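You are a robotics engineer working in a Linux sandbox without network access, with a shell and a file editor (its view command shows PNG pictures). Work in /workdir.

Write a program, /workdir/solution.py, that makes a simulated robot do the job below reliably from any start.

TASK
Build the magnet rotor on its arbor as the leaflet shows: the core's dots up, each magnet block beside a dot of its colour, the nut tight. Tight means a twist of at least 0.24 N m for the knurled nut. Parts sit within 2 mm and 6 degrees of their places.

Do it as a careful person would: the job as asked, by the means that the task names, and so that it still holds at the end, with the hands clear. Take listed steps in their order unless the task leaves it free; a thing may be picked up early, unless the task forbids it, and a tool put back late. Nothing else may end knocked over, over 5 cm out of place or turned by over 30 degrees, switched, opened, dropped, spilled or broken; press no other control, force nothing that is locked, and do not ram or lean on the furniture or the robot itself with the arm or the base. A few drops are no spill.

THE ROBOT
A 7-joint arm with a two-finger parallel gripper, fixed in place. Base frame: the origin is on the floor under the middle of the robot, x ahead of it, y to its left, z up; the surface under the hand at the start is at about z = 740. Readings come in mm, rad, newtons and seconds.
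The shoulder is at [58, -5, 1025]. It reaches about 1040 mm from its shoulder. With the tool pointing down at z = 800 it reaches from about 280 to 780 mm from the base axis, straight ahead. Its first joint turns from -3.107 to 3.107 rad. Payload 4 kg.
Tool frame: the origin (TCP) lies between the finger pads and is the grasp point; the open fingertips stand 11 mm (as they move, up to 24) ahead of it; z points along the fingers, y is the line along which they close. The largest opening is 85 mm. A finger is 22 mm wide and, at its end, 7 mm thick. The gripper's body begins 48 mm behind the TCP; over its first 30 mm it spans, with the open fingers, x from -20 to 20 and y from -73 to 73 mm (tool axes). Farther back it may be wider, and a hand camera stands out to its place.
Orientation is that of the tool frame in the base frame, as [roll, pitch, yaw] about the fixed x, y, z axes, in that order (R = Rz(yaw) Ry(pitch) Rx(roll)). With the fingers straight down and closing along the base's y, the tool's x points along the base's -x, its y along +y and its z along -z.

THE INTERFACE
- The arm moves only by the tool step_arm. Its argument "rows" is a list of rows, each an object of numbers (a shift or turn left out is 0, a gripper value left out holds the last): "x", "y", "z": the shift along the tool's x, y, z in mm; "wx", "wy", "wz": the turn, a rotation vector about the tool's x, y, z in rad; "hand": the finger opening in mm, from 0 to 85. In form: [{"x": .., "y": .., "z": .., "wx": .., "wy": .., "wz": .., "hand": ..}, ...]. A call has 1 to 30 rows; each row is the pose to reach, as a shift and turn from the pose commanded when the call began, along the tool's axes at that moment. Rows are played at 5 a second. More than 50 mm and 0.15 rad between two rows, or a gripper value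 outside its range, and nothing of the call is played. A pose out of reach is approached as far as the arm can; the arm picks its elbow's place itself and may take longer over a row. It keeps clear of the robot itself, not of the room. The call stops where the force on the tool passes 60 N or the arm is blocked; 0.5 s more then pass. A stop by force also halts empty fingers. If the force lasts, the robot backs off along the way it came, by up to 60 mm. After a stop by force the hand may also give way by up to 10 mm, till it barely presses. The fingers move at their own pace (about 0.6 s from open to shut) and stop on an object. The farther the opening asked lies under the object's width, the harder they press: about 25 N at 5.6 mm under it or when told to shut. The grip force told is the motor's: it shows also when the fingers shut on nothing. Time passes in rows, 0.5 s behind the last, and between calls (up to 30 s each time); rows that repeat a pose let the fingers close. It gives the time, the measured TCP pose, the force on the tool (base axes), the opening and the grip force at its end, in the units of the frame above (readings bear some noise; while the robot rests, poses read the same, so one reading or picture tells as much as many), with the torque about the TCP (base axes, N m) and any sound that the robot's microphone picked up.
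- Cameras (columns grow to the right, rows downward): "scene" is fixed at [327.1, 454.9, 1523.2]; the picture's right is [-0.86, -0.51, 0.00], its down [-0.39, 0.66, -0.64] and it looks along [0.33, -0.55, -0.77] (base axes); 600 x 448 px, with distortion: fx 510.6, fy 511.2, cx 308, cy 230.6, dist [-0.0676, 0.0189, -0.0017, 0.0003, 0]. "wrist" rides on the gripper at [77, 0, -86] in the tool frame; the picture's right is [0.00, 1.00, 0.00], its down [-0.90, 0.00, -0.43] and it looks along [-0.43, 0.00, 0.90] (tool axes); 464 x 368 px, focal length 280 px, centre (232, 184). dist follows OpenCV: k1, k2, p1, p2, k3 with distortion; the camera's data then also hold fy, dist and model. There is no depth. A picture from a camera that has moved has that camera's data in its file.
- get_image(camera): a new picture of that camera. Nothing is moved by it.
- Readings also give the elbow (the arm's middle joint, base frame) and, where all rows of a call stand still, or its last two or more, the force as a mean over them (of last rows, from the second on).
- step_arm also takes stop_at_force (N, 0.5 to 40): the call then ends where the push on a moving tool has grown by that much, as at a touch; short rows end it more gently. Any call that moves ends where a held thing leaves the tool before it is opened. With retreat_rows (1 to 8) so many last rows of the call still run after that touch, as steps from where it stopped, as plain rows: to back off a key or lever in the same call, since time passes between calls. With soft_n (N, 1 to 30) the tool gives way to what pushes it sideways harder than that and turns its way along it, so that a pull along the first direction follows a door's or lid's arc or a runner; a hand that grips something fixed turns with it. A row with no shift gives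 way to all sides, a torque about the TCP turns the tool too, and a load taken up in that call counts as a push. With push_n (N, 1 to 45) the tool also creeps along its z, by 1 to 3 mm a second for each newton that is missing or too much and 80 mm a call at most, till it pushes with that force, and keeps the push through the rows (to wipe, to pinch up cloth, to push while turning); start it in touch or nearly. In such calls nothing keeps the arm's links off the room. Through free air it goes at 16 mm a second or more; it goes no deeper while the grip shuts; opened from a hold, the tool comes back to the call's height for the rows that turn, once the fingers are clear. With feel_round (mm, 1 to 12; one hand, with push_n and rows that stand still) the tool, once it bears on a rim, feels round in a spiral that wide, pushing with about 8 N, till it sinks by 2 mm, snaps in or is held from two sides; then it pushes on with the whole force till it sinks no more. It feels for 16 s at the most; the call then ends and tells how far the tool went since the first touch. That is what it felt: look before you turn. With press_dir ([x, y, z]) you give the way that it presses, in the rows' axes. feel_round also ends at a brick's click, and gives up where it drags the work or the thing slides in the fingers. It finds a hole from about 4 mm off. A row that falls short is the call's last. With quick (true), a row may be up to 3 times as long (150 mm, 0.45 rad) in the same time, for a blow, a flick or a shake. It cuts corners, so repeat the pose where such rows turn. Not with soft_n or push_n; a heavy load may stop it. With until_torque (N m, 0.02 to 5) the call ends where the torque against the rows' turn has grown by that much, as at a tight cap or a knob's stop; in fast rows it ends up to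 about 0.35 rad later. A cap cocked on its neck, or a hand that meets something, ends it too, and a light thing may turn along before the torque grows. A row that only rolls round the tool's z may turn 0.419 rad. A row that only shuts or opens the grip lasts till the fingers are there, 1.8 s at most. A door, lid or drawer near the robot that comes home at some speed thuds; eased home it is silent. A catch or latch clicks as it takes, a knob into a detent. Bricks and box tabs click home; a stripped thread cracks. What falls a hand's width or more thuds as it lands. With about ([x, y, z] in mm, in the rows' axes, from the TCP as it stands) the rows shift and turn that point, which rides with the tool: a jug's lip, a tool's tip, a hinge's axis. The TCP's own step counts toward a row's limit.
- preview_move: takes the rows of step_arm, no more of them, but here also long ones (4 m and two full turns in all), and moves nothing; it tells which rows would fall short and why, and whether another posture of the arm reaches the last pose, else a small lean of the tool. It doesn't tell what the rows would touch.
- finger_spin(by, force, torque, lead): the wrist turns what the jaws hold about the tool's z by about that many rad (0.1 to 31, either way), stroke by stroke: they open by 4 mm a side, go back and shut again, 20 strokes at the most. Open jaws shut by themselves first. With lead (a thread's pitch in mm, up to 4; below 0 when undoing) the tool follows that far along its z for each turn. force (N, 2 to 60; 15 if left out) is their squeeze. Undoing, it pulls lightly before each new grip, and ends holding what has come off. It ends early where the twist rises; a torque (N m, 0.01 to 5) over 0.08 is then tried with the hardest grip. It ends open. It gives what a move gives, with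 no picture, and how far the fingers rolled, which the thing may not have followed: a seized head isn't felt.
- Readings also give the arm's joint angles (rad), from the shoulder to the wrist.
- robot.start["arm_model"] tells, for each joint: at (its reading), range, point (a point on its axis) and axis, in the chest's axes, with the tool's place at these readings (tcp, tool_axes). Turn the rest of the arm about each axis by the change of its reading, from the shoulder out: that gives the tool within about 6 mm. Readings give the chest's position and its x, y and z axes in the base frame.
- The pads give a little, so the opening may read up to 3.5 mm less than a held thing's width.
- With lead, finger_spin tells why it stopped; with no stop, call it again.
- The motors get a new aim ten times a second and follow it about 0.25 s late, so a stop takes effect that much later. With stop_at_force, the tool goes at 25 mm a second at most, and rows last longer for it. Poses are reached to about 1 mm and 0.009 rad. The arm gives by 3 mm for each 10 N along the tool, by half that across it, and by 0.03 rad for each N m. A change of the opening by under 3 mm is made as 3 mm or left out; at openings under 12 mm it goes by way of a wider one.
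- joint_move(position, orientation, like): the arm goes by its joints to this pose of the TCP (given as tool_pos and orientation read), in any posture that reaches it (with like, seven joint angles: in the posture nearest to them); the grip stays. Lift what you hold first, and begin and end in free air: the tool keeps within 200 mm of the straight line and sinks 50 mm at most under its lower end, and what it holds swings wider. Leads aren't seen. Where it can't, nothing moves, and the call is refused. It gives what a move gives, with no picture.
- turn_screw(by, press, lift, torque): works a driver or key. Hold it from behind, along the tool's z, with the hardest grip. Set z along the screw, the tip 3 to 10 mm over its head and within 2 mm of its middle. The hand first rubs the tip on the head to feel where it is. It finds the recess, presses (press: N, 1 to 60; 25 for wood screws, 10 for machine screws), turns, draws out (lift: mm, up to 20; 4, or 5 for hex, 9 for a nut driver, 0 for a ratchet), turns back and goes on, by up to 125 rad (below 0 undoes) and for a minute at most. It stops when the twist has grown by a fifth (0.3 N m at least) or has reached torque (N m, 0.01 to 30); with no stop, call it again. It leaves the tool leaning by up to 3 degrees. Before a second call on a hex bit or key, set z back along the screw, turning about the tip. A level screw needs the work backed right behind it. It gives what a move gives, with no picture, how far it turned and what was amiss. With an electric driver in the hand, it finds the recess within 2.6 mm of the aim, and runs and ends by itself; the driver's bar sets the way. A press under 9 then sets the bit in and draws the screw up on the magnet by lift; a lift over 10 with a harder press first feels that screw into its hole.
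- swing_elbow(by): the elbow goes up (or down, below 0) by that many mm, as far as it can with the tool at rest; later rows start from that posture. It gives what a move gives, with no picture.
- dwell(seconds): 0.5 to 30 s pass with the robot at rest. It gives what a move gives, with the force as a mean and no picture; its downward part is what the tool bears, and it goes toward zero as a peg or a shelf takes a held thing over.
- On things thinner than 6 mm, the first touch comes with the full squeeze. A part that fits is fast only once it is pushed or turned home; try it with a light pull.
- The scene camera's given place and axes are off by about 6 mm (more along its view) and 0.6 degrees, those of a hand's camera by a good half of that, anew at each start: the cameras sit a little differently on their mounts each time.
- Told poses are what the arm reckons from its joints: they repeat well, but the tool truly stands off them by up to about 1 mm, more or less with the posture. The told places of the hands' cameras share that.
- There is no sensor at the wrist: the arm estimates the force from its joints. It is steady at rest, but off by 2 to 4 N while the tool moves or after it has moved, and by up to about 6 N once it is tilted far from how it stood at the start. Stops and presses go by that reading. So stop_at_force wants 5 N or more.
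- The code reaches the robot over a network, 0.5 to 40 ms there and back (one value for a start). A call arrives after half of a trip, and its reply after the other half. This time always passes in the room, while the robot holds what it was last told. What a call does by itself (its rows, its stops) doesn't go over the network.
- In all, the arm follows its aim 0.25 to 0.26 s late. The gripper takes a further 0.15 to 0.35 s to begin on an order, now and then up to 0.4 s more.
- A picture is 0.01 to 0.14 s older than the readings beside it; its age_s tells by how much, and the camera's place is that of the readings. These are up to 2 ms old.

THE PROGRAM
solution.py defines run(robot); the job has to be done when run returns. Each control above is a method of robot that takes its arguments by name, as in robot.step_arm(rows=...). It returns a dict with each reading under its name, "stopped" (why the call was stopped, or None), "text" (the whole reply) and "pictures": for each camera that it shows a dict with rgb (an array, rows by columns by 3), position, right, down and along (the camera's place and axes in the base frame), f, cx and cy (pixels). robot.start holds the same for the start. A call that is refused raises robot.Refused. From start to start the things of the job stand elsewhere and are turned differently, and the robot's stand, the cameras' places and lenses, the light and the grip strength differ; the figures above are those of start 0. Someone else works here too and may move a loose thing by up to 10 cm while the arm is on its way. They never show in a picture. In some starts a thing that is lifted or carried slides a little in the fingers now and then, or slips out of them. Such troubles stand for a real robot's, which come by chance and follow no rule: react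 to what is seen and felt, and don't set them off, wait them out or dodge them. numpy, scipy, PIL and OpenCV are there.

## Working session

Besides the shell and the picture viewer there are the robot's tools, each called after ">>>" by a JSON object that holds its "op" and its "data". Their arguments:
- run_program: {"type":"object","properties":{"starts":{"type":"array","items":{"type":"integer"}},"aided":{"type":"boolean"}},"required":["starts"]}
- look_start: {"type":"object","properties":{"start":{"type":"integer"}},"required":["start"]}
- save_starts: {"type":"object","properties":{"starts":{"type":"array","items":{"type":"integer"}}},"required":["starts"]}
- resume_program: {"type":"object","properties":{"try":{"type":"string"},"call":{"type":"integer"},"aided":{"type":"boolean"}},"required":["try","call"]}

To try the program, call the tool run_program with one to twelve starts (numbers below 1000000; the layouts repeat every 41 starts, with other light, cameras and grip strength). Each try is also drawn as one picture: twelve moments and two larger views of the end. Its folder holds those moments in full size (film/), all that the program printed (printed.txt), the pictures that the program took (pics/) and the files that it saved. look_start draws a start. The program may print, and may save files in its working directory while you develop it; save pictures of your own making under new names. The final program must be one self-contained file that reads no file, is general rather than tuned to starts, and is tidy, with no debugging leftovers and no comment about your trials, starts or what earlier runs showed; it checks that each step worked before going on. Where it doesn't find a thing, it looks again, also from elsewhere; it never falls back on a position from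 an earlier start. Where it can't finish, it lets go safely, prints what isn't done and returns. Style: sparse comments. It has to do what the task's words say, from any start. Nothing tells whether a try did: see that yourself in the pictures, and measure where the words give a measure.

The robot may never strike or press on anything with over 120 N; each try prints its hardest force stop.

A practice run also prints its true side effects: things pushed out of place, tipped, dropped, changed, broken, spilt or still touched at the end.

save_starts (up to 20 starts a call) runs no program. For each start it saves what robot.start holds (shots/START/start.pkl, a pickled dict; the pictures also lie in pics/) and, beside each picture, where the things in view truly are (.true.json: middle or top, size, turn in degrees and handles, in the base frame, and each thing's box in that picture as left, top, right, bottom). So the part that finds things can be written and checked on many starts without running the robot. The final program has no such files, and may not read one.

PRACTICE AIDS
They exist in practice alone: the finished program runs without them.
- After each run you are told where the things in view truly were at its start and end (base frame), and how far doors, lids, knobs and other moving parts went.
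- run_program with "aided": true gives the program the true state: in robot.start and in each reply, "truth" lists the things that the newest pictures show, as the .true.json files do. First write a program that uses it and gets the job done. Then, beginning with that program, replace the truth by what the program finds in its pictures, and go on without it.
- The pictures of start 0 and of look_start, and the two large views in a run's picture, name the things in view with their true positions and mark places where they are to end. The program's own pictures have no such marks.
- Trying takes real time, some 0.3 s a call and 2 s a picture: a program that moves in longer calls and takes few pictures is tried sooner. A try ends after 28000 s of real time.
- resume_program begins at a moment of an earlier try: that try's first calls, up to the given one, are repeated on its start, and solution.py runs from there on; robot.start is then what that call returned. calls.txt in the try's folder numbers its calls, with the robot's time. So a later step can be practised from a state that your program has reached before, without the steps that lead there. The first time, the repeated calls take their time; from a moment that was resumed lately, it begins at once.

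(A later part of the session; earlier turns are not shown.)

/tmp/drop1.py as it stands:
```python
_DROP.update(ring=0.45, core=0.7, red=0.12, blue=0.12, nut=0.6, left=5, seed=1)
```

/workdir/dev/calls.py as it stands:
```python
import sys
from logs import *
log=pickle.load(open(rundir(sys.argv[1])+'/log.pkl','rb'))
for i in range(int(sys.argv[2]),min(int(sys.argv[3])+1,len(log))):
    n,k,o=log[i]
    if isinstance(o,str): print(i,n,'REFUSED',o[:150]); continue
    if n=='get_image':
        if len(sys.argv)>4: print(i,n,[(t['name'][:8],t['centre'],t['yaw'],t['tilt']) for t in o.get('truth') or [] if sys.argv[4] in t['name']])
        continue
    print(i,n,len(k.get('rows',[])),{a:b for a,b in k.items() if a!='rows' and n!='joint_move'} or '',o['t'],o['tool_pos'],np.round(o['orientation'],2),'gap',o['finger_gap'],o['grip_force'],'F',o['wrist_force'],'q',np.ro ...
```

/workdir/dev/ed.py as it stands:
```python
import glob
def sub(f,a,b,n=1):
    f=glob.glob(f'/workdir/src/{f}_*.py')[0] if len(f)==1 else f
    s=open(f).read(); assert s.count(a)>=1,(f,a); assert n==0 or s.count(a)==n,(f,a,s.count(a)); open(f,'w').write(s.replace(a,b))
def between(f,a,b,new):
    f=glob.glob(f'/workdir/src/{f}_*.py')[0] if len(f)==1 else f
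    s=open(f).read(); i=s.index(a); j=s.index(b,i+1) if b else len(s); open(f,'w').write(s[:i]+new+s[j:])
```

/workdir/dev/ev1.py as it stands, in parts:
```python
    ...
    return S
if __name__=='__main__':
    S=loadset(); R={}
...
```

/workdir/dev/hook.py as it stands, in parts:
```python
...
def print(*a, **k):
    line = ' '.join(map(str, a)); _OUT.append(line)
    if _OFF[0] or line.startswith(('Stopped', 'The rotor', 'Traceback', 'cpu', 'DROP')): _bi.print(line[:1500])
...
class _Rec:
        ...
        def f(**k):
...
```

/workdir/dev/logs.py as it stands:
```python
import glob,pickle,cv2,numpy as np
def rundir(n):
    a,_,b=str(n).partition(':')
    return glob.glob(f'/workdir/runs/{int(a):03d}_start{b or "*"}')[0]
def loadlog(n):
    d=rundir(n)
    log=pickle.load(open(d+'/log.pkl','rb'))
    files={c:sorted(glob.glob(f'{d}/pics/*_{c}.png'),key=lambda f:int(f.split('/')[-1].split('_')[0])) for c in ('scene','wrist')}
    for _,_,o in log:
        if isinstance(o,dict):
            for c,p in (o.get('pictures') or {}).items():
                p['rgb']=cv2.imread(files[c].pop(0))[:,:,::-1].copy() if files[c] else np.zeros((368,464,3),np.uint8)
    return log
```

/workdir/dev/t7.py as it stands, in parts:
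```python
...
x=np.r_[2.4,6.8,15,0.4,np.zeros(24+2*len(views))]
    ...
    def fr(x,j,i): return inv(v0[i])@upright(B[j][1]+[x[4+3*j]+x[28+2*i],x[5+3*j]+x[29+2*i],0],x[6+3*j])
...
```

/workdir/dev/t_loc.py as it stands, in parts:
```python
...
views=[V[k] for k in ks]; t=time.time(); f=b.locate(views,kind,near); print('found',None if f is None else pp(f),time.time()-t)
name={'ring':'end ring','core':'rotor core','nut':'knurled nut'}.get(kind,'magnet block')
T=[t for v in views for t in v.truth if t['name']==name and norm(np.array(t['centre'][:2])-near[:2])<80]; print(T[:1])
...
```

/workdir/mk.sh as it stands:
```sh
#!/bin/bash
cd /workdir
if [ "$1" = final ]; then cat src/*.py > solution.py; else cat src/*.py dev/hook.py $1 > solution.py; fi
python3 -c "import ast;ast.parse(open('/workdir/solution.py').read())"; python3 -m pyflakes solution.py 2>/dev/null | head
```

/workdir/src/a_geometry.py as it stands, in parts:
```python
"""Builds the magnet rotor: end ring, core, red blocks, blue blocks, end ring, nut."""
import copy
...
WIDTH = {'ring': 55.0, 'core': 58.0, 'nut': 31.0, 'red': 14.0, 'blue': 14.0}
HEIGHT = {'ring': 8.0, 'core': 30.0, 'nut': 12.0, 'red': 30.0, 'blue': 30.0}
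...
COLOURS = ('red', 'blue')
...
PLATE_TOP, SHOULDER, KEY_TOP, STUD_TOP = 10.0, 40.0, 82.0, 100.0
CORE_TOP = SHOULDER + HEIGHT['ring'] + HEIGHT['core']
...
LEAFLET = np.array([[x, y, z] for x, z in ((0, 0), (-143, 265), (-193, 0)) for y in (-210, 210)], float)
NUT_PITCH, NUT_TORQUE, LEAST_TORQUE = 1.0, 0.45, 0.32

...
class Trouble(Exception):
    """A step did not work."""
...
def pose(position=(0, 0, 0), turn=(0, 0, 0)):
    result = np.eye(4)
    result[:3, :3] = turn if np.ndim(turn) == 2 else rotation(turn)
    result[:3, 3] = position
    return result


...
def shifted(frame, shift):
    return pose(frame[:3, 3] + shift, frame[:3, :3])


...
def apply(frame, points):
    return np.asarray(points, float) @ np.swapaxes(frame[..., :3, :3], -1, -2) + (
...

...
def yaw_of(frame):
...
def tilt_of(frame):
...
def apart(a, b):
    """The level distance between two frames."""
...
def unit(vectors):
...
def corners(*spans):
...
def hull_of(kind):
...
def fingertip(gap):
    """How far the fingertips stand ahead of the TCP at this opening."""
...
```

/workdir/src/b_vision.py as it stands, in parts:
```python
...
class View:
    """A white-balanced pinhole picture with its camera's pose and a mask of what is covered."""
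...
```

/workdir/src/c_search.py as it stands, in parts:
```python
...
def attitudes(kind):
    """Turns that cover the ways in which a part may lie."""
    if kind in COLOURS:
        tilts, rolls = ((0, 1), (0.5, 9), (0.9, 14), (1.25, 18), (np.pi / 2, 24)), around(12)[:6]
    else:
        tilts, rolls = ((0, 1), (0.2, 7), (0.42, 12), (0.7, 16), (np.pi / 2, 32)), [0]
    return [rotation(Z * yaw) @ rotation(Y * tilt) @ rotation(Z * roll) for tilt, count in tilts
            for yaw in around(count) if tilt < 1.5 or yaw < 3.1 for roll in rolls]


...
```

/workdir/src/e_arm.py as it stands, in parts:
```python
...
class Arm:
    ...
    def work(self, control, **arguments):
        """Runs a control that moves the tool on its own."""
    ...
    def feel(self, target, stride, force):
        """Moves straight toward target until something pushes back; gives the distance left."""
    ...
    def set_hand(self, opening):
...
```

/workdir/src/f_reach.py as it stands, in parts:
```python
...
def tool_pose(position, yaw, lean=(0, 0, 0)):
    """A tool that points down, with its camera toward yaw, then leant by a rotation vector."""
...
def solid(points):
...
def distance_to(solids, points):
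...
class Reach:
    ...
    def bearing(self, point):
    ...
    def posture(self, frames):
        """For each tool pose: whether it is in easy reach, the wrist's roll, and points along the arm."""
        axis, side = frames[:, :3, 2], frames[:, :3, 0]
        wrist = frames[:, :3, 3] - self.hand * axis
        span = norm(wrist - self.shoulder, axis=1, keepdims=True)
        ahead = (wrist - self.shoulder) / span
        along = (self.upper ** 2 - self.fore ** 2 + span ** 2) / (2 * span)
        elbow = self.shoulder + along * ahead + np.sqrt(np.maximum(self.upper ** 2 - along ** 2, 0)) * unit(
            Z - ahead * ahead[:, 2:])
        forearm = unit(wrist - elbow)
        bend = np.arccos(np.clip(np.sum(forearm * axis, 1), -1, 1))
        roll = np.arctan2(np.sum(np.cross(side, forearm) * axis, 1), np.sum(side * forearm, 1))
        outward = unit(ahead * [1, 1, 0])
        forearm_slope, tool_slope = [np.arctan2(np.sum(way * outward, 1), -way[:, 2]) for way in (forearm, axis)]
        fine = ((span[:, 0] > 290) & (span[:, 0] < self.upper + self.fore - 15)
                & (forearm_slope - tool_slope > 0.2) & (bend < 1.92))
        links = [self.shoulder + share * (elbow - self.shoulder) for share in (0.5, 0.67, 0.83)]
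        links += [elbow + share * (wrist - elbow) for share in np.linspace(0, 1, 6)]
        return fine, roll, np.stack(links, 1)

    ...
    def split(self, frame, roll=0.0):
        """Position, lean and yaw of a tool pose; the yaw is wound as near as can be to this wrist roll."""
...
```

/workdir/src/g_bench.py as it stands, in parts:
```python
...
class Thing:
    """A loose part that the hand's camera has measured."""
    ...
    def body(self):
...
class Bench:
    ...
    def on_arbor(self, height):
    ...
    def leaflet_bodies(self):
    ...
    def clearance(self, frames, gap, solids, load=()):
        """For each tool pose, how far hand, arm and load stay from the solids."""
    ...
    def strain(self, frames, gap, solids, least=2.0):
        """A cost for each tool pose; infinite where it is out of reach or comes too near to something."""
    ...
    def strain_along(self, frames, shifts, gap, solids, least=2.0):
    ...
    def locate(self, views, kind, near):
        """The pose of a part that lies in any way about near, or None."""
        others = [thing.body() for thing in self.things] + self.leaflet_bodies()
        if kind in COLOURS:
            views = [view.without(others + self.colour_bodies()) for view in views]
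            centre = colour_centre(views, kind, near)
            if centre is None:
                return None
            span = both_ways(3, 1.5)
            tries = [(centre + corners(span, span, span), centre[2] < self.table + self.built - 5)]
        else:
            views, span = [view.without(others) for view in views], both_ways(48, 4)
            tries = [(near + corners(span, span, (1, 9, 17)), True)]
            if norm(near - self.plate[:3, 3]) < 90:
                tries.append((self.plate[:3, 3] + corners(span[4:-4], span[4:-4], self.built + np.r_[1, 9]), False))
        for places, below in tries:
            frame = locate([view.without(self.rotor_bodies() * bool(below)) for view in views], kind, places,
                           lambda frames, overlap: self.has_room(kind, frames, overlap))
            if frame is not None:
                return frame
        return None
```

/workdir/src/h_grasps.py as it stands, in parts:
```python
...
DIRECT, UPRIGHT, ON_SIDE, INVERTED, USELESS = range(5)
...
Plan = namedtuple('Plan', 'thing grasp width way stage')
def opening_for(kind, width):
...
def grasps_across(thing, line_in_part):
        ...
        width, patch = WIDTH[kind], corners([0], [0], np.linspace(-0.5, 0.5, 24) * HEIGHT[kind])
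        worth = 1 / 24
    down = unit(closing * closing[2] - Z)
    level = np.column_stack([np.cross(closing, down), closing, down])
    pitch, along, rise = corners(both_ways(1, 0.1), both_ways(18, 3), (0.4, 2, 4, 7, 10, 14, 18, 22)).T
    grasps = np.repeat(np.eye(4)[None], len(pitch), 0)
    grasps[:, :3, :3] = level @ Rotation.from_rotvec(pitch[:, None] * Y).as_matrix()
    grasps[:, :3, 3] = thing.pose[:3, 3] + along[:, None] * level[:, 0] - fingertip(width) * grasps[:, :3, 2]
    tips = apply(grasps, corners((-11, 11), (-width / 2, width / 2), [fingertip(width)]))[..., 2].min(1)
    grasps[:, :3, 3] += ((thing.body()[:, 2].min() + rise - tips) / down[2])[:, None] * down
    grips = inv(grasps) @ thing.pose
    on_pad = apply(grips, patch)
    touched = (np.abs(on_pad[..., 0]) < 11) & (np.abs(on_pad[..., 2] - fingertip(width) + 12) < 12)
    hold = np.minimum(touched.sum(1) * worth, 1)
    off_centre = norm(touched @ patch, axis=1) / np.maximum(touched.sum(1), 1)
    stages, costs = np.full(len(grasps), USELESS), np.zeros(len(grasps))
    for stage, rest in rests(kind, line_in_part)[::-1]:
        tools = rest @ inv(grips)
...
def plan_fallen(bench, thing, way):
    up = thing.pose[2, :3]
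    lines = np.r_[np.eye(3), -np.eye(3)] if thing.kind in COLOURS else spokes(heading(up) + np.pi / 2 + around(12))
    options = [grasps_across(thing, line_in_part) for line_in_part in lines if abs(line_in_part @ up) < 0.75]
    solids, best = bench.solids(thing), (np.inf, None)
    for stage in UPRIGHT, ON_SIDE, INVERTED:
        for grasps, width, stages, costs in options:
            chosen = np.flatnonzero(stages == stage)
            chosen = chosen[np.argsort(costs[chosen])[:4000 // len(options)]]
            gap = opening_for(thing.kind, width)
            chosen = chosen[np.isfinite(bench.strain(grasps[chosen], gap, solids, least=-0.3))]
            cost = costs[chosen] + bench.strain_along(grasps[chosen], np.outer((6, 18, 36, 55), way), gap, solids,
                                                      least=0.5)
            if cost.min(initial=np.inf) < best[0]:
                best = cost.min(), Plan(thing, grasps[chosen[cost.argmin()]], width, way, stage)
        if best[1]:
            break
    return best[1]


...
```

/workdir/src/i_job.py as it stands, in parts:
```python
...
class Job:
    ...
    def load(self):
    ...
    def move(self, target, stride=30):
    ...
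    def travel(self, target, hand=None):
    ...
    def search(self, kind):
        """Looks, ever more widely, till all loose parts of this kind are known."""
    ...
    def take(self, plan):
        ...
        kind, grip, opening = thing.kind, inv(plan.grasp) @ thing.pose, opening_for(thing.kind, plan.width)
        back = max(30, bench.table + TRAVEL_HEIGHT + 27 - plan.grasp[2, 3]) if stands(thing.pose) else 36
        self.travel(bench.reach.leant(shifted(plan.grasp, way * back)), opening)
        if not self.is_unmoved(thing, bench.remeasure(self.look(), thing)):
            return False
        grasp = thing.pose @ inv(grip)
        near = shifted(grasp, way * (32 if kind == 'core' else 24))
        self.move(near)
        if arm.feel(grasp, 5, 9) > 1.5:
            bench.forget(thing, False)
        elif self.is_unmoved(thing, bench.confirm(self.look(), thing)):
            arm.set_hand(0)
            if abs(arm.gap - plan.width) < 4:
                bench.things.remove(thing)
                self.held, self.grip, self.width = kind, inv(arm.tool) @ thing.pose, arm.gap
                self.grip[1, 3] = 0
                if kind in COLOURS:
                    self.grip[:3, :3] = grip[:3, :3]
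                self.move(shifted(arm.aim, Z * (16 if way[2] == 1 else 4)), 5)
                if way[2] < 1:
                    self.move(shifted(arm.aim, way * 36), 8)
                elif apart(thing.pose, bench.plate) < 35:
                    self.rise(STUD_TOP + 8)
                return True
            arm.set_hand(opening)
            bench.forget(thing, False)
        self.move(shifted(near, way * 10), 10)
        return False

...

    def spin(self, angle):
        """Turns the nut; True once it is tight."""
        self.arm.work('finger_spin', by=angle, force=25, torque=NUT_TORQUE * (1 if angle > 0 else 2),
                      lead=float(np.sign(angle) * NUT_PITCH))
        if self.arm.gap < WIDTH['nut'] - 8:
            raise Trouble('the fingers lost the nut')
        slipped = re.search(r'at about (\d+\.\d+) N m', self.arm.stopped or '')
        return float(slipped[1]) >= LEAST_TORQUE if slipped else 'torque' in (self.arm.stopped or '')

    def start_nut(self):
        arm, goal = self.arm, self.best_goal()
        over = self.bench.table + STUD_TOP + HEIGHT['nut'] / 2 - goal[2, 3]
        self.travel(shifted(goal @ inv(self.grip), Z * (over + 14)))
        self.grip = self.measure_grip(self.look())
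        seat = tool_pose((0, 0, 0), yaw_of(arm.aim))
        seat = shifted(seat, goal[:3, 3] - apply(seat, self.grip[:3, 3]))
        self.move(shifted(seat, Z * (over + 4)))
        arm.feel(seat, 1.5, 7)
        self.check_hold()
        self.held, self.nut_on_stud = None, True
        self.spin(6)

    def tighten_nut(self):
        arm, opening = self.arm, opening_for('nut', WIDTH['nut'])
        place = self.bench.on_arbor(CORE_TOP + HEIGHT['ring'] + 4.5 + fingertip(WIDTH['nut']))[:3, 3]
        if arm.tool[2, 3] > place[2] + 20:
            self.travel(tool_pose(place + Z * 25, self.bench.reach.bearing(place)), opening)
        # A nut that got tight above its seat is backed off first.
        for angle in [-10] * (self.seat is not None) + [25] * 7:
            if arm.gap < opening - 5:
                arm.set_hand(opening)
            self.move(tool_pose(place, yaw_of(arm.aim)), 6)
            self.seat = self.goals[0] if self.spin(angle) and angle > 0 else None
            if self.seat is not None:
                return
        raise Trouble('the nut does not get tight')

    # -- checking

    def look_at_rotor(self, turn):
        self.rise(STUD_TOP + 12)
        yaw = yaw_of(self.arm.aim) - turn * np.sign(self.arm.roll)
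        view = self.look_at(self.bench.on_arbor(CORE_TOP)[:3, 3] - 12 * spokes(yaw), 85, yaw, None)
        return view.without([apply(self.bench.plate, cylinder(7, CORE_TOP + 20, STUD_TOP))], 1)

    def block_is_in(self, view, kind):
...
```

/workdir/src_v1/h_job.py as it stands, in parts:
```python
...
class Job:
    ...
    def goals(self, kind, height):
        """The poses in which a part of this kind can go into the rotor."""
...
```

View /workdir/pics/a.png

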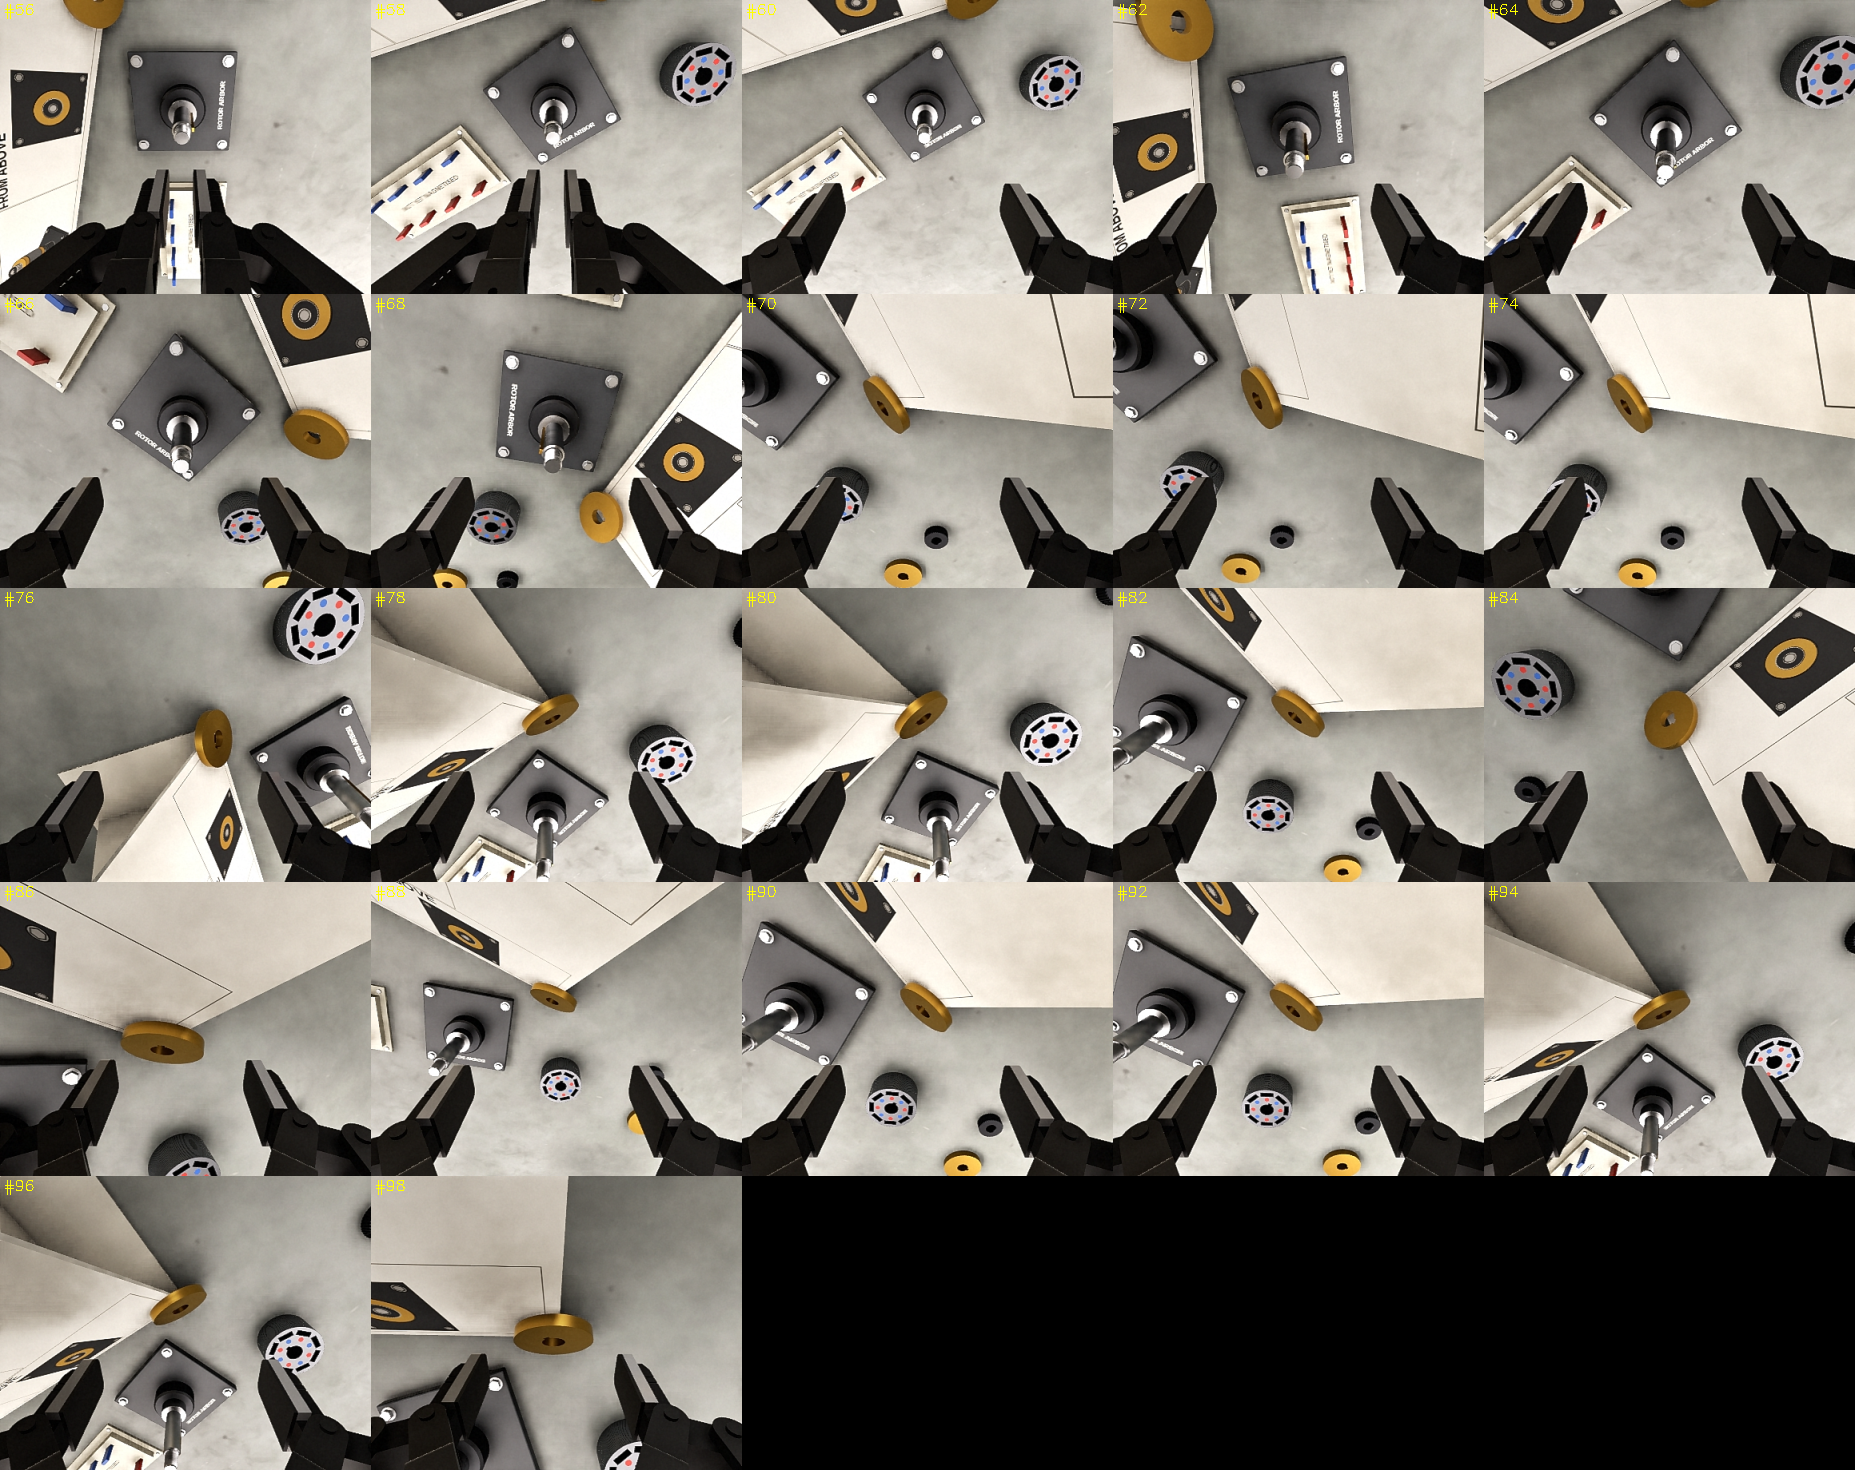

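```bash
cd /workdir/dev; cat > /tmp/t5.py <<'EOF'
import sys; sys.path.insert(0,'/workdir/dev')
from lib import *
import re
for d in sorted(glob.glob('/workdir/runs/01[57]_*')):
    log=pickle.load(open(d+'/log.pkl','rb')); out=[]
    for i,(n,k,o) in enumerate(log):
        if n=='finger_spin' and not isinstance(o,str):
            p=log[i-1][2]; m=re.search(r'(rolled|turned)[^\d-]*(-?[\d.]+)',o['text'])
            out.append(f"{m and m[2]}r {o['t']-p['t']:.0f}s q7 {p['joint angles'][6]:.1f} z{p['tool_pos'][2]:.0f}>{o['tool_pos'][2]:.0f}")
            last=o['text']
    print(d[14:],' | '.join(out))
print(last)
EOF
python3 /tmp/t5.py; python3 calls.py 17:23 293 311 "knurled nut" | cut -c1-200
```

```text
015_start10 6.004r 22s q7 -0.0 z868>864 | 12.915r 62s q7 -2.5 z854>853 | 12.566r 61s q7 -2.8 z855>853 | 10.612r 67s q7 -2.8 z855>854 | 0.017r 12s q7 -1.1 z854>855
015_start11 6.004r 22s q7 -0.1 z862>861 | 12.741r 60s q7 -2.7 z854>852 | 12.566r 60s q7 -2.9 z854>852 | 9.425r 70s q7 -2.9 z854>854
015_start12 6.004r 23s q7 0.0 z863>863 | 12.915r 61s q7 -2.5 z855>852 | 12.566r 60s q7 -2.8 z855>851 | 9.547r 66s q7 -2.8 z855>853
015_start2 6.004r 22s q7 -0.2 z860>859 | 12.566r 60s q7 -2.8 z854>853 | 12.566r 60s q7 -2.7 z855>852 | 6.946r 52s q7 -2.8 z855>853
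015_start25 6.004r 23s q7 -0.1 z859>859 | 12.741r 61s q7 -2.6 z852>851 | 12.741r 60s q7 -2.7 z853>851 | 7.592r 54s q7 -2.9 z853>852
015_start5 6.004r 22s q7 0.1 z859>858 | 13.09r 60s q7 -2.4 z854>852 | 12.566r 60s q7 -2.9 z853>851 | 5.603r 41s q7 -2.9 z854>853
015_start6 
015_start8 6.004r 22s q7 0.1 z860>859 | 13.09r 61s q7 -2.4 z854>852 | 12.566r 60s q7 -2.9 z854>851 | 12.566r 60s q7 -2.9 z855>854 | 11.205r 85s q7 -2.9 z855>856 | 10.228r 64s q7 -1.9 z854>855 | 12.741r 65s q7 -2.6 z855>855 | 11.414r 76s q7 -2.8 z855>856 | 10.542r 69s q7 -0.0 z854>857
017_start15 6.004r 22s q7 -0.1 z858>856 | 12.741r 62s q7 -2.6 z853>851 | 12.566r 62s q7 -2.8 z853>850 | 6.493r 51s q7 -2.8 z853>852
017_start16 6.004r 22s q7 0.0 z864>859 | 12.915r 62s q7 -2.5 z854>852 | 12.566r 61s q7 -2.8 z854>853 | 9.634r 65s q7 -2.8 z854>850
017_start17 6.004r 23s q7 0.0 z859>858 | 12.741r 61s q7 -2.6 z853>851 | 12.566r 61s q7 -2.8 z854>851 | 6.493r 52s q7 -2.8 z854>852
017_start18 6.004r 22s q7 0.1 z865>863 | 13.09r 62s q7 -2.4 z853>851 | 12.566r 61s q7 -2.9 z853>852 | 12.566r 62s q7 -2.9 z854>854 | 0.035r 22s q7 -2.9 z853>854
017_start19 
017_start20 6.004r 23s q7 -0.1 z858>858 | 12.741r 61s q7 -2.7 z854>854 | 12.566r 62s q7 -2.8 z854>852 | 7.749r 57s q7 -2.8 z854>853
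017_start21 6.004r 22s q7 0.0 z859>858 | 12.741r 61s q7 -2.7 z854>851 | 12.566r 61s q7 -2.8 z854>851 | 6.493r 52s q7 -2.9 z853>852
017_start22 6.004r 22s q7 0.0 z859>858 | 12.915r 62s q7 -2.5 z853>851 | 12.566r 61s q7 -2.8 z853>851 | 6.51r 52s q7 -2.8 z854>854
017_start23 6.004r 22s q7 0.1 z859>858 | 13.09r 61s q7 -2.4 z853>851 | 12.566r 61s q7 -2.9 z853>852 | 12.566r 67s q7 -2.9 z853>851 | 10.821r 74s q7 -2.9 z854>853 | 9.425r 64s q7 -1.4 z853>853 | 5.934r 58s q7 -1.4 z853>854
017_start6 6.004r 23s q7 -0.0 z864>862 | 12.915r 61s q7 -2.5 z854>851 | 12.566r 61s q7 -2.8 z855>851 | 10.612r 70s q7 -2.8 z855>852 | 5.742r 61s q7 -1.6 z855>854 | 2.129r 28s q7 -1.2 z854>855
t: 750.6
tool_pos: [640.7, -1.1, 854.7]
orientation: [-3.14, 0.002, -0.916]
wrist_force: [0.3, -0.5, -0.7]
mean force: [0.43, -0.4, -0.67]
moment: [0.19, 0.12, -0.07]
finger_gap: 46.8
grip_force: 0.1
joint angles: [0.099, 0.812, 0.202, 1.265, -0.169, 1.08, -0.794]
elbow: [365.0, 24.9, 1312.8]
chest position: [0.1, -0.1, 1024.8]
chest axes: [[1.0, 0.0, 0.0], [0.0, 1.0, 0.0], [0.0, 0.0, 1.0]]
fingers rolled: 2.129
strokes: 4
stopped: the twist at the wrist rose to the torque asked for
293 step_arm 17  439.8 [641.7, 50.9, 880.4] [ 3.14 -0.    0.18] gap 31.8 25.8 F [0.3, -0.4, -1.5] q [ 0.1  0.8  0.   1.2 -0.   1.1  0.1] 
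294 get_image [('knurled ', [641.0, 50.0, 861.0], 113.0, 0)]
295 step_arm 2  440.8 [641.2, 50.8, 870.2] [ 3.14 -0.    0.18] gap 31.8 26.3 F [0.7, 1.1, -1.8] q [ 0.1  0.8  0.   1.2 -0.   1.1  0.1] 
296 step_arm 13 {'stop_at_force': 7} 443.0 [640.7, 50.6, 859.4] [ 3.14 -0.    0.18] gap 31.8 25.3 F [0.8, 0.1, 0.2] q [ 0.1  0.8  0.   1.3 -0.   1.1  0.1] stopped in row 9: the force on the tool chang
297 finger_spin 0 {'by': 6, 'force': 25, 'torque': 0.45, 'lead': 1.0} 465.5 [640.4, 50.7, 858.0] [-3.14  0.   -2.69] gap 47.9 0.0 F [0.9, 1.5, -0.8] q [ 0.4  0.9  0.7  1.3 -0.5  1.2 -2.4] 
298 step_arm 2  466.4 [640.4, 50.5, 853.2] [-3.14  0.   -2.69] gap 47.9 0.0 F [0.3, 1.4, 0.0] q [ 0.4  0.9  0.7  1.3 -0.5  1.2 -2.4] 
299 finger_spin 0 {'by': 25, 'force': 25, 'torque': 0.45, 'lead': 1.0} 527.4 [640.3, 50.4, 850.7] [-3.14 -0.    3.07] gap 47.9 0.0 F [0.4, 0.3, -0.6] q [ 0.5  0.9  0.8  1.3 -0.6  1.2 -2.9] 
300 step_arm 2  528.3 [639.7, 50.4, 853.0] [-3.14  0.    3.07] gap 47.9 0.0 F [0.9, 1.2, -0.9] q [ 0.5  0.9  0.8  1.3 -0.6  1.2 -2.9] 
301 finger_spin 0 {'by': 25, 'force': 25, 'torque': 0.45, 'lead': 1.0} 589.6 [640.3, 50.4, 851.6] [-3.14  0.    3.07] gap 47.9 0.0 F [2.1, 1.8, -0.4] q [ 0.5  0.9  0.8  1.3 -0.6  1.2 -2.9] 
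302 step_arm 2  590.5 [640.1, 50.3, 853.0] [-3.14  0.    3.07] gap 47.9 0.1 F [2.0, 2.4, 0.2] q [ 0.5  0.9  0.8  1.3 -0.6  1.2 -2.9] 
303 finger_spin 0 {'by': 25, 'force': 25, 'torque': 0.45, 'lead': 1.0} 657.7 [639.7, 50.4, 851.4] [-3.14  0.01  3.07] gap 47.9 0.2 F [1.5, 0.7, -1.3] q [ 0.5  0.9  0.8  1.3 -0.6  1.2 -2.9] 
304 step_arm 2  658.6 [640.2, 50.4, 853.7] [-3.14  0.01  3.07] gap 47.9 0.1 F [1.3, 0.4, -1.5] q [ 0.5  0.9  0.8  1.3 -0.6  1.2 -2.9] 
305 finger_spin 0 {'by': 25, 'force': 25, 'torque': 0.45, 'lead': 1.0} 733.1 [640.0, 51.1, 853.4] [ 3.14 -0.   -1.47] gap 47.9 0.0 F [0.6, 1.6, -1.1] q [ 0.3  0.8  0.4  1.3 -0.3  1.1 -1.4] 
306 step_arm 2  734.1 [640.0, 50.2, 853.0] [ 3.14  0.   -1.47] gap 47.9 0.1 F [-0.2, 1.0, -1.4] q [ 0.3  0.8  0.3  1.3 -0.3  1.1 -1.4] 
307 finger_spin 0 {'by': 25, 'force': 25, 'torque': 0.45, 'lead': 1.0} 797.6 [639.8, 51.6, 852.9] [-3.14  0.01 -1.46] gap 47.9 0.0 F [0.5, 2.0, -1.9] q [ 0.3  0.8  0.3  1.3 -0.3  1.1 -1.3] 
308 step_arm 2  798.5 [640.7, 50.8, 853.3] [ 3.14 -0.   -1.46] gap 47.9 0.0 F [0.4, 1.9, -2.0] q [ 0.3  0.8  0.3  1.3 -0.3  1.1 -1.4] 
309 finger_spin 0 {'by': 25, 'force': 25, 'torque': 0.45, 'lead': 1.0} 856.9 [640.2, 49.3, 854.1] [-3.14 -0.    1.57] gap 47.9 0.0 F [-0.1, 1.2, 0.1] q [-0.1  0.9 -0.4  1.2  0.3  1.1  1.3] the twist a
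310 step_arm 3  858.0 [639.9, 49.2, 873.1] [-3.14 -0.    1.57] gap 47.9 0.1 F [0.9, 0.7, -0.8] q [-0.1  0.8 -0.4  1.2  0.3  1.2  1.3] 
311 step_arm 3  859.1 [640.4, 38.9, 901.8] [-3.14 -0.    1.57] gap 47.9 0.1 F [2.0, 0.8, -1.0] q [-0.1  0.8 -0.4  1.2  0.3  1.2  1.3] 
```

```bash
cd /workdir/dev; cat > /tmp/e4.py <<'EOF'
import sys; sys.path.insert(0,'/workdir/dev')
from ed import *
# elbow
sub('f','''        elbow = self.shoulder + along * ahead + np.sqrt(np.maximum(self.upper ** 2 - along ** 2, 0)) * unit(
            Z - ahead * ahead[:, 2:])
        forearm = unit(wrist - elbow)
''','''        hub, left = self.shoulder + along * ahead, unit(np.cross(Z, ahead))
        out, up = np.sqrt(np.maximum(self.upper ** 2 - along ** 2, 0)), np.cross(ahead, left)
        forearm = unit(wrist - hub - out * up)
''')
sub('f','''        links = [self.shoulder + share * (elbow - self.shoulder) for share in (0.5, 0.67, 0.83)]
        links += [elbow + share * (wrist - elbow) for share in np.linspace(0, 1, 6)]
        return''','''        # With the tool leant sideways or the wrist wound up, the arm may let its elbow sink to one side.
        sunk = np.clip(-np.sum(axis * left, 1) - 0.2 * roll, -1.3, 1.3)[:, None]
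        links = [wrist]
        for elbow in hub + out * up, hub + out * (np.cos(sunk) * up + np.sin(sunk) * left):
            links += [self.shoulder + share * (elbow - self.shoulder) for share in (0.5, 0.67, 0.83)]
            links += [elbow + share * (wrist - elbow) for share in np.arange(0, 1, 0.2)]
        return''')
# grasps
sub('h','''    tips = apply(grasps, corners((-11, 11), (-width / 2, width / 2), [fingertip(width)]))[..., 2].min(1)
''','''    tips = apply(grasps, np.concatenate([corners((-11, 11), (-gap / 2 - 7, gap / 2 + 7), [fingertip(gap)])
                                         for gap in (width, opening_for(kind, width))]))[..., 2].min(1)
''')
sub('h','''            gap = opening_for(thing.kind, width)
            chosen = chosen[np.isfinite(bench.strain(grasps[chosen], gap, solids, least=-0.3))]
            cost = costs[chosen] + bench.strain_along(grasps[chosen], np.outer((6, 18, 36, 55), way), gap, solids,
                                                      least=0.5)
            if cost.min(initial=np.inf) < best[0]:
                best = cost.min(), Plan(thing, grasps[chosen[cost.argmin()]], width, way, stage)
''','''            gap, closing = opening_for(thing.kind, width), grasps[0, :3, 1]
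            aside = unit(way - closing * (closing @ way))
            chosen = chosen[np.isfinite(bench.strain(grasps[chosen], gap, solids, least=-0.3))]
            cost = costs[chosen] + bench.strain_along(grasps[chosen], np.outer((6, 18, 36, 55), aside), gap, solids,
                                                      least=0.5)
            if cost.min(initial=np.inf) < best[0]:
                best = cost.min(), Plan(thing, grasps[chosen[cost.argmin()]], width, aside, stage)
''')
sub('i',"if arm.feel(grasp, 5, 9) > 1.5:","if arm.feel(grasp, 5, 9) > (1.5 if plan.stage == DIRECT else 3):")
sub('i','''                self.move(shifted(arm.aim, Z * (16 if way[2] == 1 else 4)), 5)
                if way[2] < 1:
                    self.move(shifted(arm.aim, way * 36), 8)
                elif apart(thing.pose, bench.plate) < 35:
''','''                self.move(shifted(arm.aim, Z * 4 + way * (12 if way[2] > 0.6 else 36)), 5)
                if apart(arm.aim, bench.plate) < 35 and thing.pose[2, 3] > bench.table + SHOULDER:
''')
# locate
sub('c',"((0, 1), (0.2, 7), (0.42, 12), (0.7, 16), (np.pi / 2, 32)), [0]","((0, 1), (0.2, 7), (0.42, 12), (0.7, 16), (1.0, 20), (np.pi / 2, 32)), [0]")
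sub('g',"        others = [thing.body() for thing in self.things] + self.leaflet_bodies()\n","        others = [thing.body() for thing in self.things]\n")
# nut
sub('a','NUT_PITCH, NUT_TORQUE, LEAST_TORQUE = 1.0, 0.45, 0.32','NUT_PITCH = 1.0\n# Twists in N m: what the task demands, what is asked of the nut as proof, and what is tried for.\nTIGHT, PROOF_TORQUE, FULL_TORQUE = 0.24, 0.29, 0.45')
between('i','    def spin(self, angle):','    def start_nut','''    def spin(self, angle, torque):
        """Turns the nut between the fingers; True if it bore the torque, or at least a tight nut's."""
        self.arm.work('finger_spin', by=angle, force=25, torque=torque, lead=float(np.sign(angle) * NUT_PITCH))
        if self.arm.gap < WIDTH['nut'] - 8:
            raise Trouble('the fingers lost the nut')
        slipped = re.search(r'at about (\\d+\\.\\d+) N m', self.arm.stopped or '')
        return float(slipped[1]) > TIGHT if slipped else 'torque' in (self.arm.stopped or '')

''')
sub('i','self.spin(6)','self.spin(6, PROOF_TORQUE)')
between('i','    def tighten_nut(self):','    # -- checking','''    def turn_nut(self, angle, torque):
        """Sets the open fingers round the nut on the stud, clear of the end ring, and spins it."""
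        arm, opening = self.arm, opening_for('nut', WIDTH['nut'])
        place = self.bench.on_arbor(CORE_TOP + HEIGHT['ring'] + 4.5 + fingertip(WIDTH['nut']))[:3, 3]
        if arm.tool[2, 3] > place[2] + 20:
            self.travel(tool_pose(place + Z * 25, self.bench.reach.bearing(place)), opening)
        elif arm.gap < opening - 5:
            arm.set_hand(opening)
        self.move(tool_pose(place, yaw_of(arm.aim)), 6)
        return self.spin(angle, torque)

    def tighten_nut(self):
        if self.seat is not None:  # The nut got tight above its seat.
            self.seat = None
            self.turn_nut(-10, 2 * FULL_TORQUE)
        for _ in range(7):
            # A weak grip slips short of the full torque; the nut then has to bear the proof again.
            if self.turn_nut(25, PROOF_TORQUE) and (self.turn_nut(4, FULL_TORQUE) or self.turn_nut(2, PROOF_TORQUE)):
                self.seat = self.goals[0]
                return
        raise Trouble('the nut does not get tight')

''')
EOF
python3 /tmp/e4.py; sed -i "s/'' if v.way\[2\] == 1/'' if v.way[2] > 0.999/; s/\"\" if v.way\[2\] == 1/\"\" if v.way[2] > 0.999/" hook.py
cat > locset.py <<'EOF'
from lib import *
from logs import rundir
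def load_loc(f):
    b,vs,kind,near,truth=pickle.load(open(f,'rb'))
    log=pickle.load(open(f.rsplit('/',1)[0]+'/log.pkl','rb'))
    B=Bench(log[0][2]); r=B.reach; B.__dict__.update(b); B.reach=r; B.things=[Thing(k,p) for k,p in b['things']]
    views=[]
    for d in vs:
        v=View.__new__(View); v.__dict__.update(d); v.rgb=v.rgb.astype(np.float32); v.open=v.open.astype(np.float32); v.frame=v.frame.astype(np.float32); views.append(v)
    return B,views,kind,near,truth
def one(f):
    B,views,kind,near,truth=load_loc(f); t=time.time(); fr=B.locate(views,kind,near); t=time.time()-t
    name={'ring':'end ring','core':'rotor core','nut':'knurled nut'}.get(kind,'magnet block')
    ref=near if fr is None else fr[:3,3]
    T=sorted([x for x in truth if x['name']==name],key=lambda x:norm(np.array(x['centre'])-ref))[:1]
    s=f.split('/runs/')[1][:-4].replace('_start',':').replace('/loc_','#')+f' {kind} {t:.0f}s '
    if T: s+=f"true {T[0]['centre']} t{T[0]['tilt']} "
    if fr is None: return s+f'NONE near {near[:2].round()}'
    e=norm(np.array(T[0]['centre'])-ref) if T else 99
    return s+f"err {e:.1f} tilt {np.degrees(tilt_of(fr)):.0f}"+(' <<<<' if e>3.5 else '')
if __name__=='__main__':
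    from multiprocessing import Pool
    fs=[f for a in sys.argv[1:] for f in sorted(glob.glob(f'/workdir/runs/{a}*/loc_*.pkl'))]
    with Pool(4) as p:
        for s in p.imap(one,fs): print(s)
EOF
nproc; OMP_NUM_THREADS=1 python3 locset.py 017
cat > /tmp/t6.py <<'EOF'
import sys; sys.path.insert(0,'/workdir/dev')
from locset import *
B,*_=load_loc('/workdir/runs/017_start21/loc_93.pkl'); log=pickle.load(open('/workdir/runs/017_start21/log.pkl','rb'))
S=[solid(b) for b in B.leaflet_bodies()]
for i in (94,100,101,102,103,104,127,128):
    o=log[i][2]; tool=pose(o['tool_pos'],Rotation.from_euler('xyz',o['orientation']).as_matrix()); w=tool[:3,3]-B.reach.hand*tool[:3,2]
    pts=np.r_[np.linspace(B.reach.shoulder,o['elbow'],12),np.linspace(o['elbow'],w,12)]
    print(i,'true axis to leaflet',distance_to(S,pts).min().round(),'model',B.clearance(tool[None],58,S).round())
EOF
python3 /tmp/t6.py
```

```text
2
017:15#101 core 16s true [710.0, -73.0, 755.0] t180 err 1.2 tilt 179
017:15#124 core 19s err 99.0 tilt 180 <<<<
017:15#146 core 19s true [766.0, -82.0, 755.0] t180 err 1.3 tilt 180
017:15#169 core 9s err 99.0 tilt 180 <<<<
017:15#194 core 14s true [759.0, -83.0, 769.0] t90 err 1.5 tilt 90
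017:15#207 core 16s true [760.0, -84.0, 769.0] t90 err 0.9 tilt 90
017:15#220 core 11s true [761.0, -85.0, 769.0] t90 err 1.1 tilt 90
017:15#233 core 15s true [762.0, -85.0, 769.0] t90 err 0.8 tilt 90
017:15#246 core 17s true [763.0, -86.0, 769.0] t90 err 1.4 tilt 90
017:15#259 core 18s true [764.0, -86.0, 769.0] t90 err 1.0 tilt 90
017:15#272 core 17s true [765.0, -86.0, 769.0] t90 err 1.0 tilt 90
017:15#285 core 17s true [766.0, -87.0, 769.0] t90 err 1.3 tilt 90
017:15#55 core 9s true [797.0, -97.0, 755.0] t0 err 0.9 tilt 0
017:15#93 core 17s true [710.0, -73.0, 755.0] t180 NONE near [690. 100.]
017:16#150 core 14s true [653.0, -87.0, 769.0] t90 err 1.4 tilt 90
017:16#68 ring 16s true [713.0, -103.0, 765.0] t56 NONE near [640.   0.]
017:16#76 ring 16s true [713.0, -103.0, 765.0] t56 err 0.5 tilt 55
017:16#84 ring 17s true [713.0, -103.0, 765.0] t56 err 0.8 tilt 55
017:16#96 ring 17s true [713.0, -103.0, 765.0] t56 err 0.6 tilt 55
017:17#41 ring 11s true [644.0, -62.0, 758.0] t7 err 1.1 tilt 8
017:18#252 blue 12s true [643.0, 119.0, 755.0] t0 err 0.9 tilt 1
017:18#94 core 20s true [632.0, -75.0, 755.0] t180 err 0.3 tilt 179
017:19#110 red 12s true [608.0, 178.0, 759.0] t90 err 2.6 tilt 88
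017:19#131 red 3s true [513.0, 54.0, 742.0] t90 err 3.0 tilt 89
017:19#286 nut 10s true [-6294.0, 1440.0, 16.0] t90 NONE near [639.  -1.]
017:19#297 nut 20s NONE near [ 690. -278.]
017:20#121 core 9s err 99.0 tilt 0 <<<<
017:20#148 core 13s err 99.0 tilt 180 <<<<
017:21#118 core 17s err 99.0 tilt 180 <<<<
017:21#318 nut 15s true [667.0, 253.0, 841.0] t38 err 0.8 tilt 38
017:21#37 ring 16s true [612.0, 409.0, 759.0] t33 err 0.4 tilt 33
017:21#53 ring 16s true [612.0, 425.0, 744.0] t0 err 0.5 tilt 1
017:21#93 core 8s true [657.0, 350.0, 755.0] t180 err 0.3 tilt 180
017:22#117 core 18s true [711.0, 9.0, 769.0] t90 err 0.8 tilt 90
017:22#155 core 16s true [712.0, -3.0, 769.0] t90 err 1.2 tilt 90
017:22#71 core 12s true [712.0, 30.0, 755.0] t180 err 0.6 tilt 180
017:22#94 core 16s true [723.0, 47.0, 755.0] t180 err 1.0 tilt 180
017:23#153 blue 10s true [641.0, 100.0, 765.0] t1 err 0.4 tilt 1
017:23#202 blue 10s true [648.0, 138.0, 747.0] t90 err 2.1 tilt 88
017:6#109 core 11s true [649.0, -71.0, 762.0] t14 err 1.0 tilt 14
017:6#55 ring 9s true [596.0, -71.0, 752.0] t18 err 1.1 tilt 18
94 true axis to leaflet 82.0 model [37.]
100 true axis to leaflet 82.0 model [29.]
101 true axis to leaflet 40.0 model [2.]
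102 true axis to leaflet 21.0 model [-14.]
103 true axis to leaflet 23.0 model [-7.]
104 true axis to leaflet 81.0 model [14.]
127 true axis to leaflet 30.0 model [-23.]
128 true axis to leaflet 28.0 model [-22.]
```

```bash
cd /workdir/dev; cat > /tmp/e5.py <<'EOF'
import sys; sys.path.insert(0,'/workdir/dev')
from ed import *
sub('g','''            if frame is not None:
                return frame
        return None
''','''            if frame is not None:
                afloat = apply(frame, hull_of(kind))[:, 2].min() - self.table
                return shifted(frame, -Z * afloat * (kind in COLOURS and afloat < 3.5))
        return None
''')
EOF
python3 /tmp/e5.py; cd ..; echo "_DROP.update(ring=0.15, core=0.15, red=0.3, blue=0.3, nut=0.7, left=6, seed=2)" > /tmp/drop1.py; ./mk.sh /tmp/drop1.py; cat > dev/sum.sh <<'EOF'
#!/bin/bash
for d in /workdir/runs/$1_start*; do echo "--- ${d##*start} $(grep -h '^cpu' $d/trace.txt)"; grep -E "TROUBLE|locate|REFUSED|STOP|SOUND|DROP|spin|Stopped|Traceback|press_block" $d/trace.txt | grep -v "finger_spin STOP the twist\|lay_down  TROUBLE.*left the fingers\|spin .*False" | sed 's/; the commanded pose is now the measured one//; s/step_arm STOP stopped in row [0-9]*: //; s/it sank and bears again, or is held from two sides/felt round/; s/the held thing left the tool/SLIP/; s/  */ /g' | cut -c1-150; done
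EOF
chmod +x dev/sum.sh
```

```text
(no output)
```

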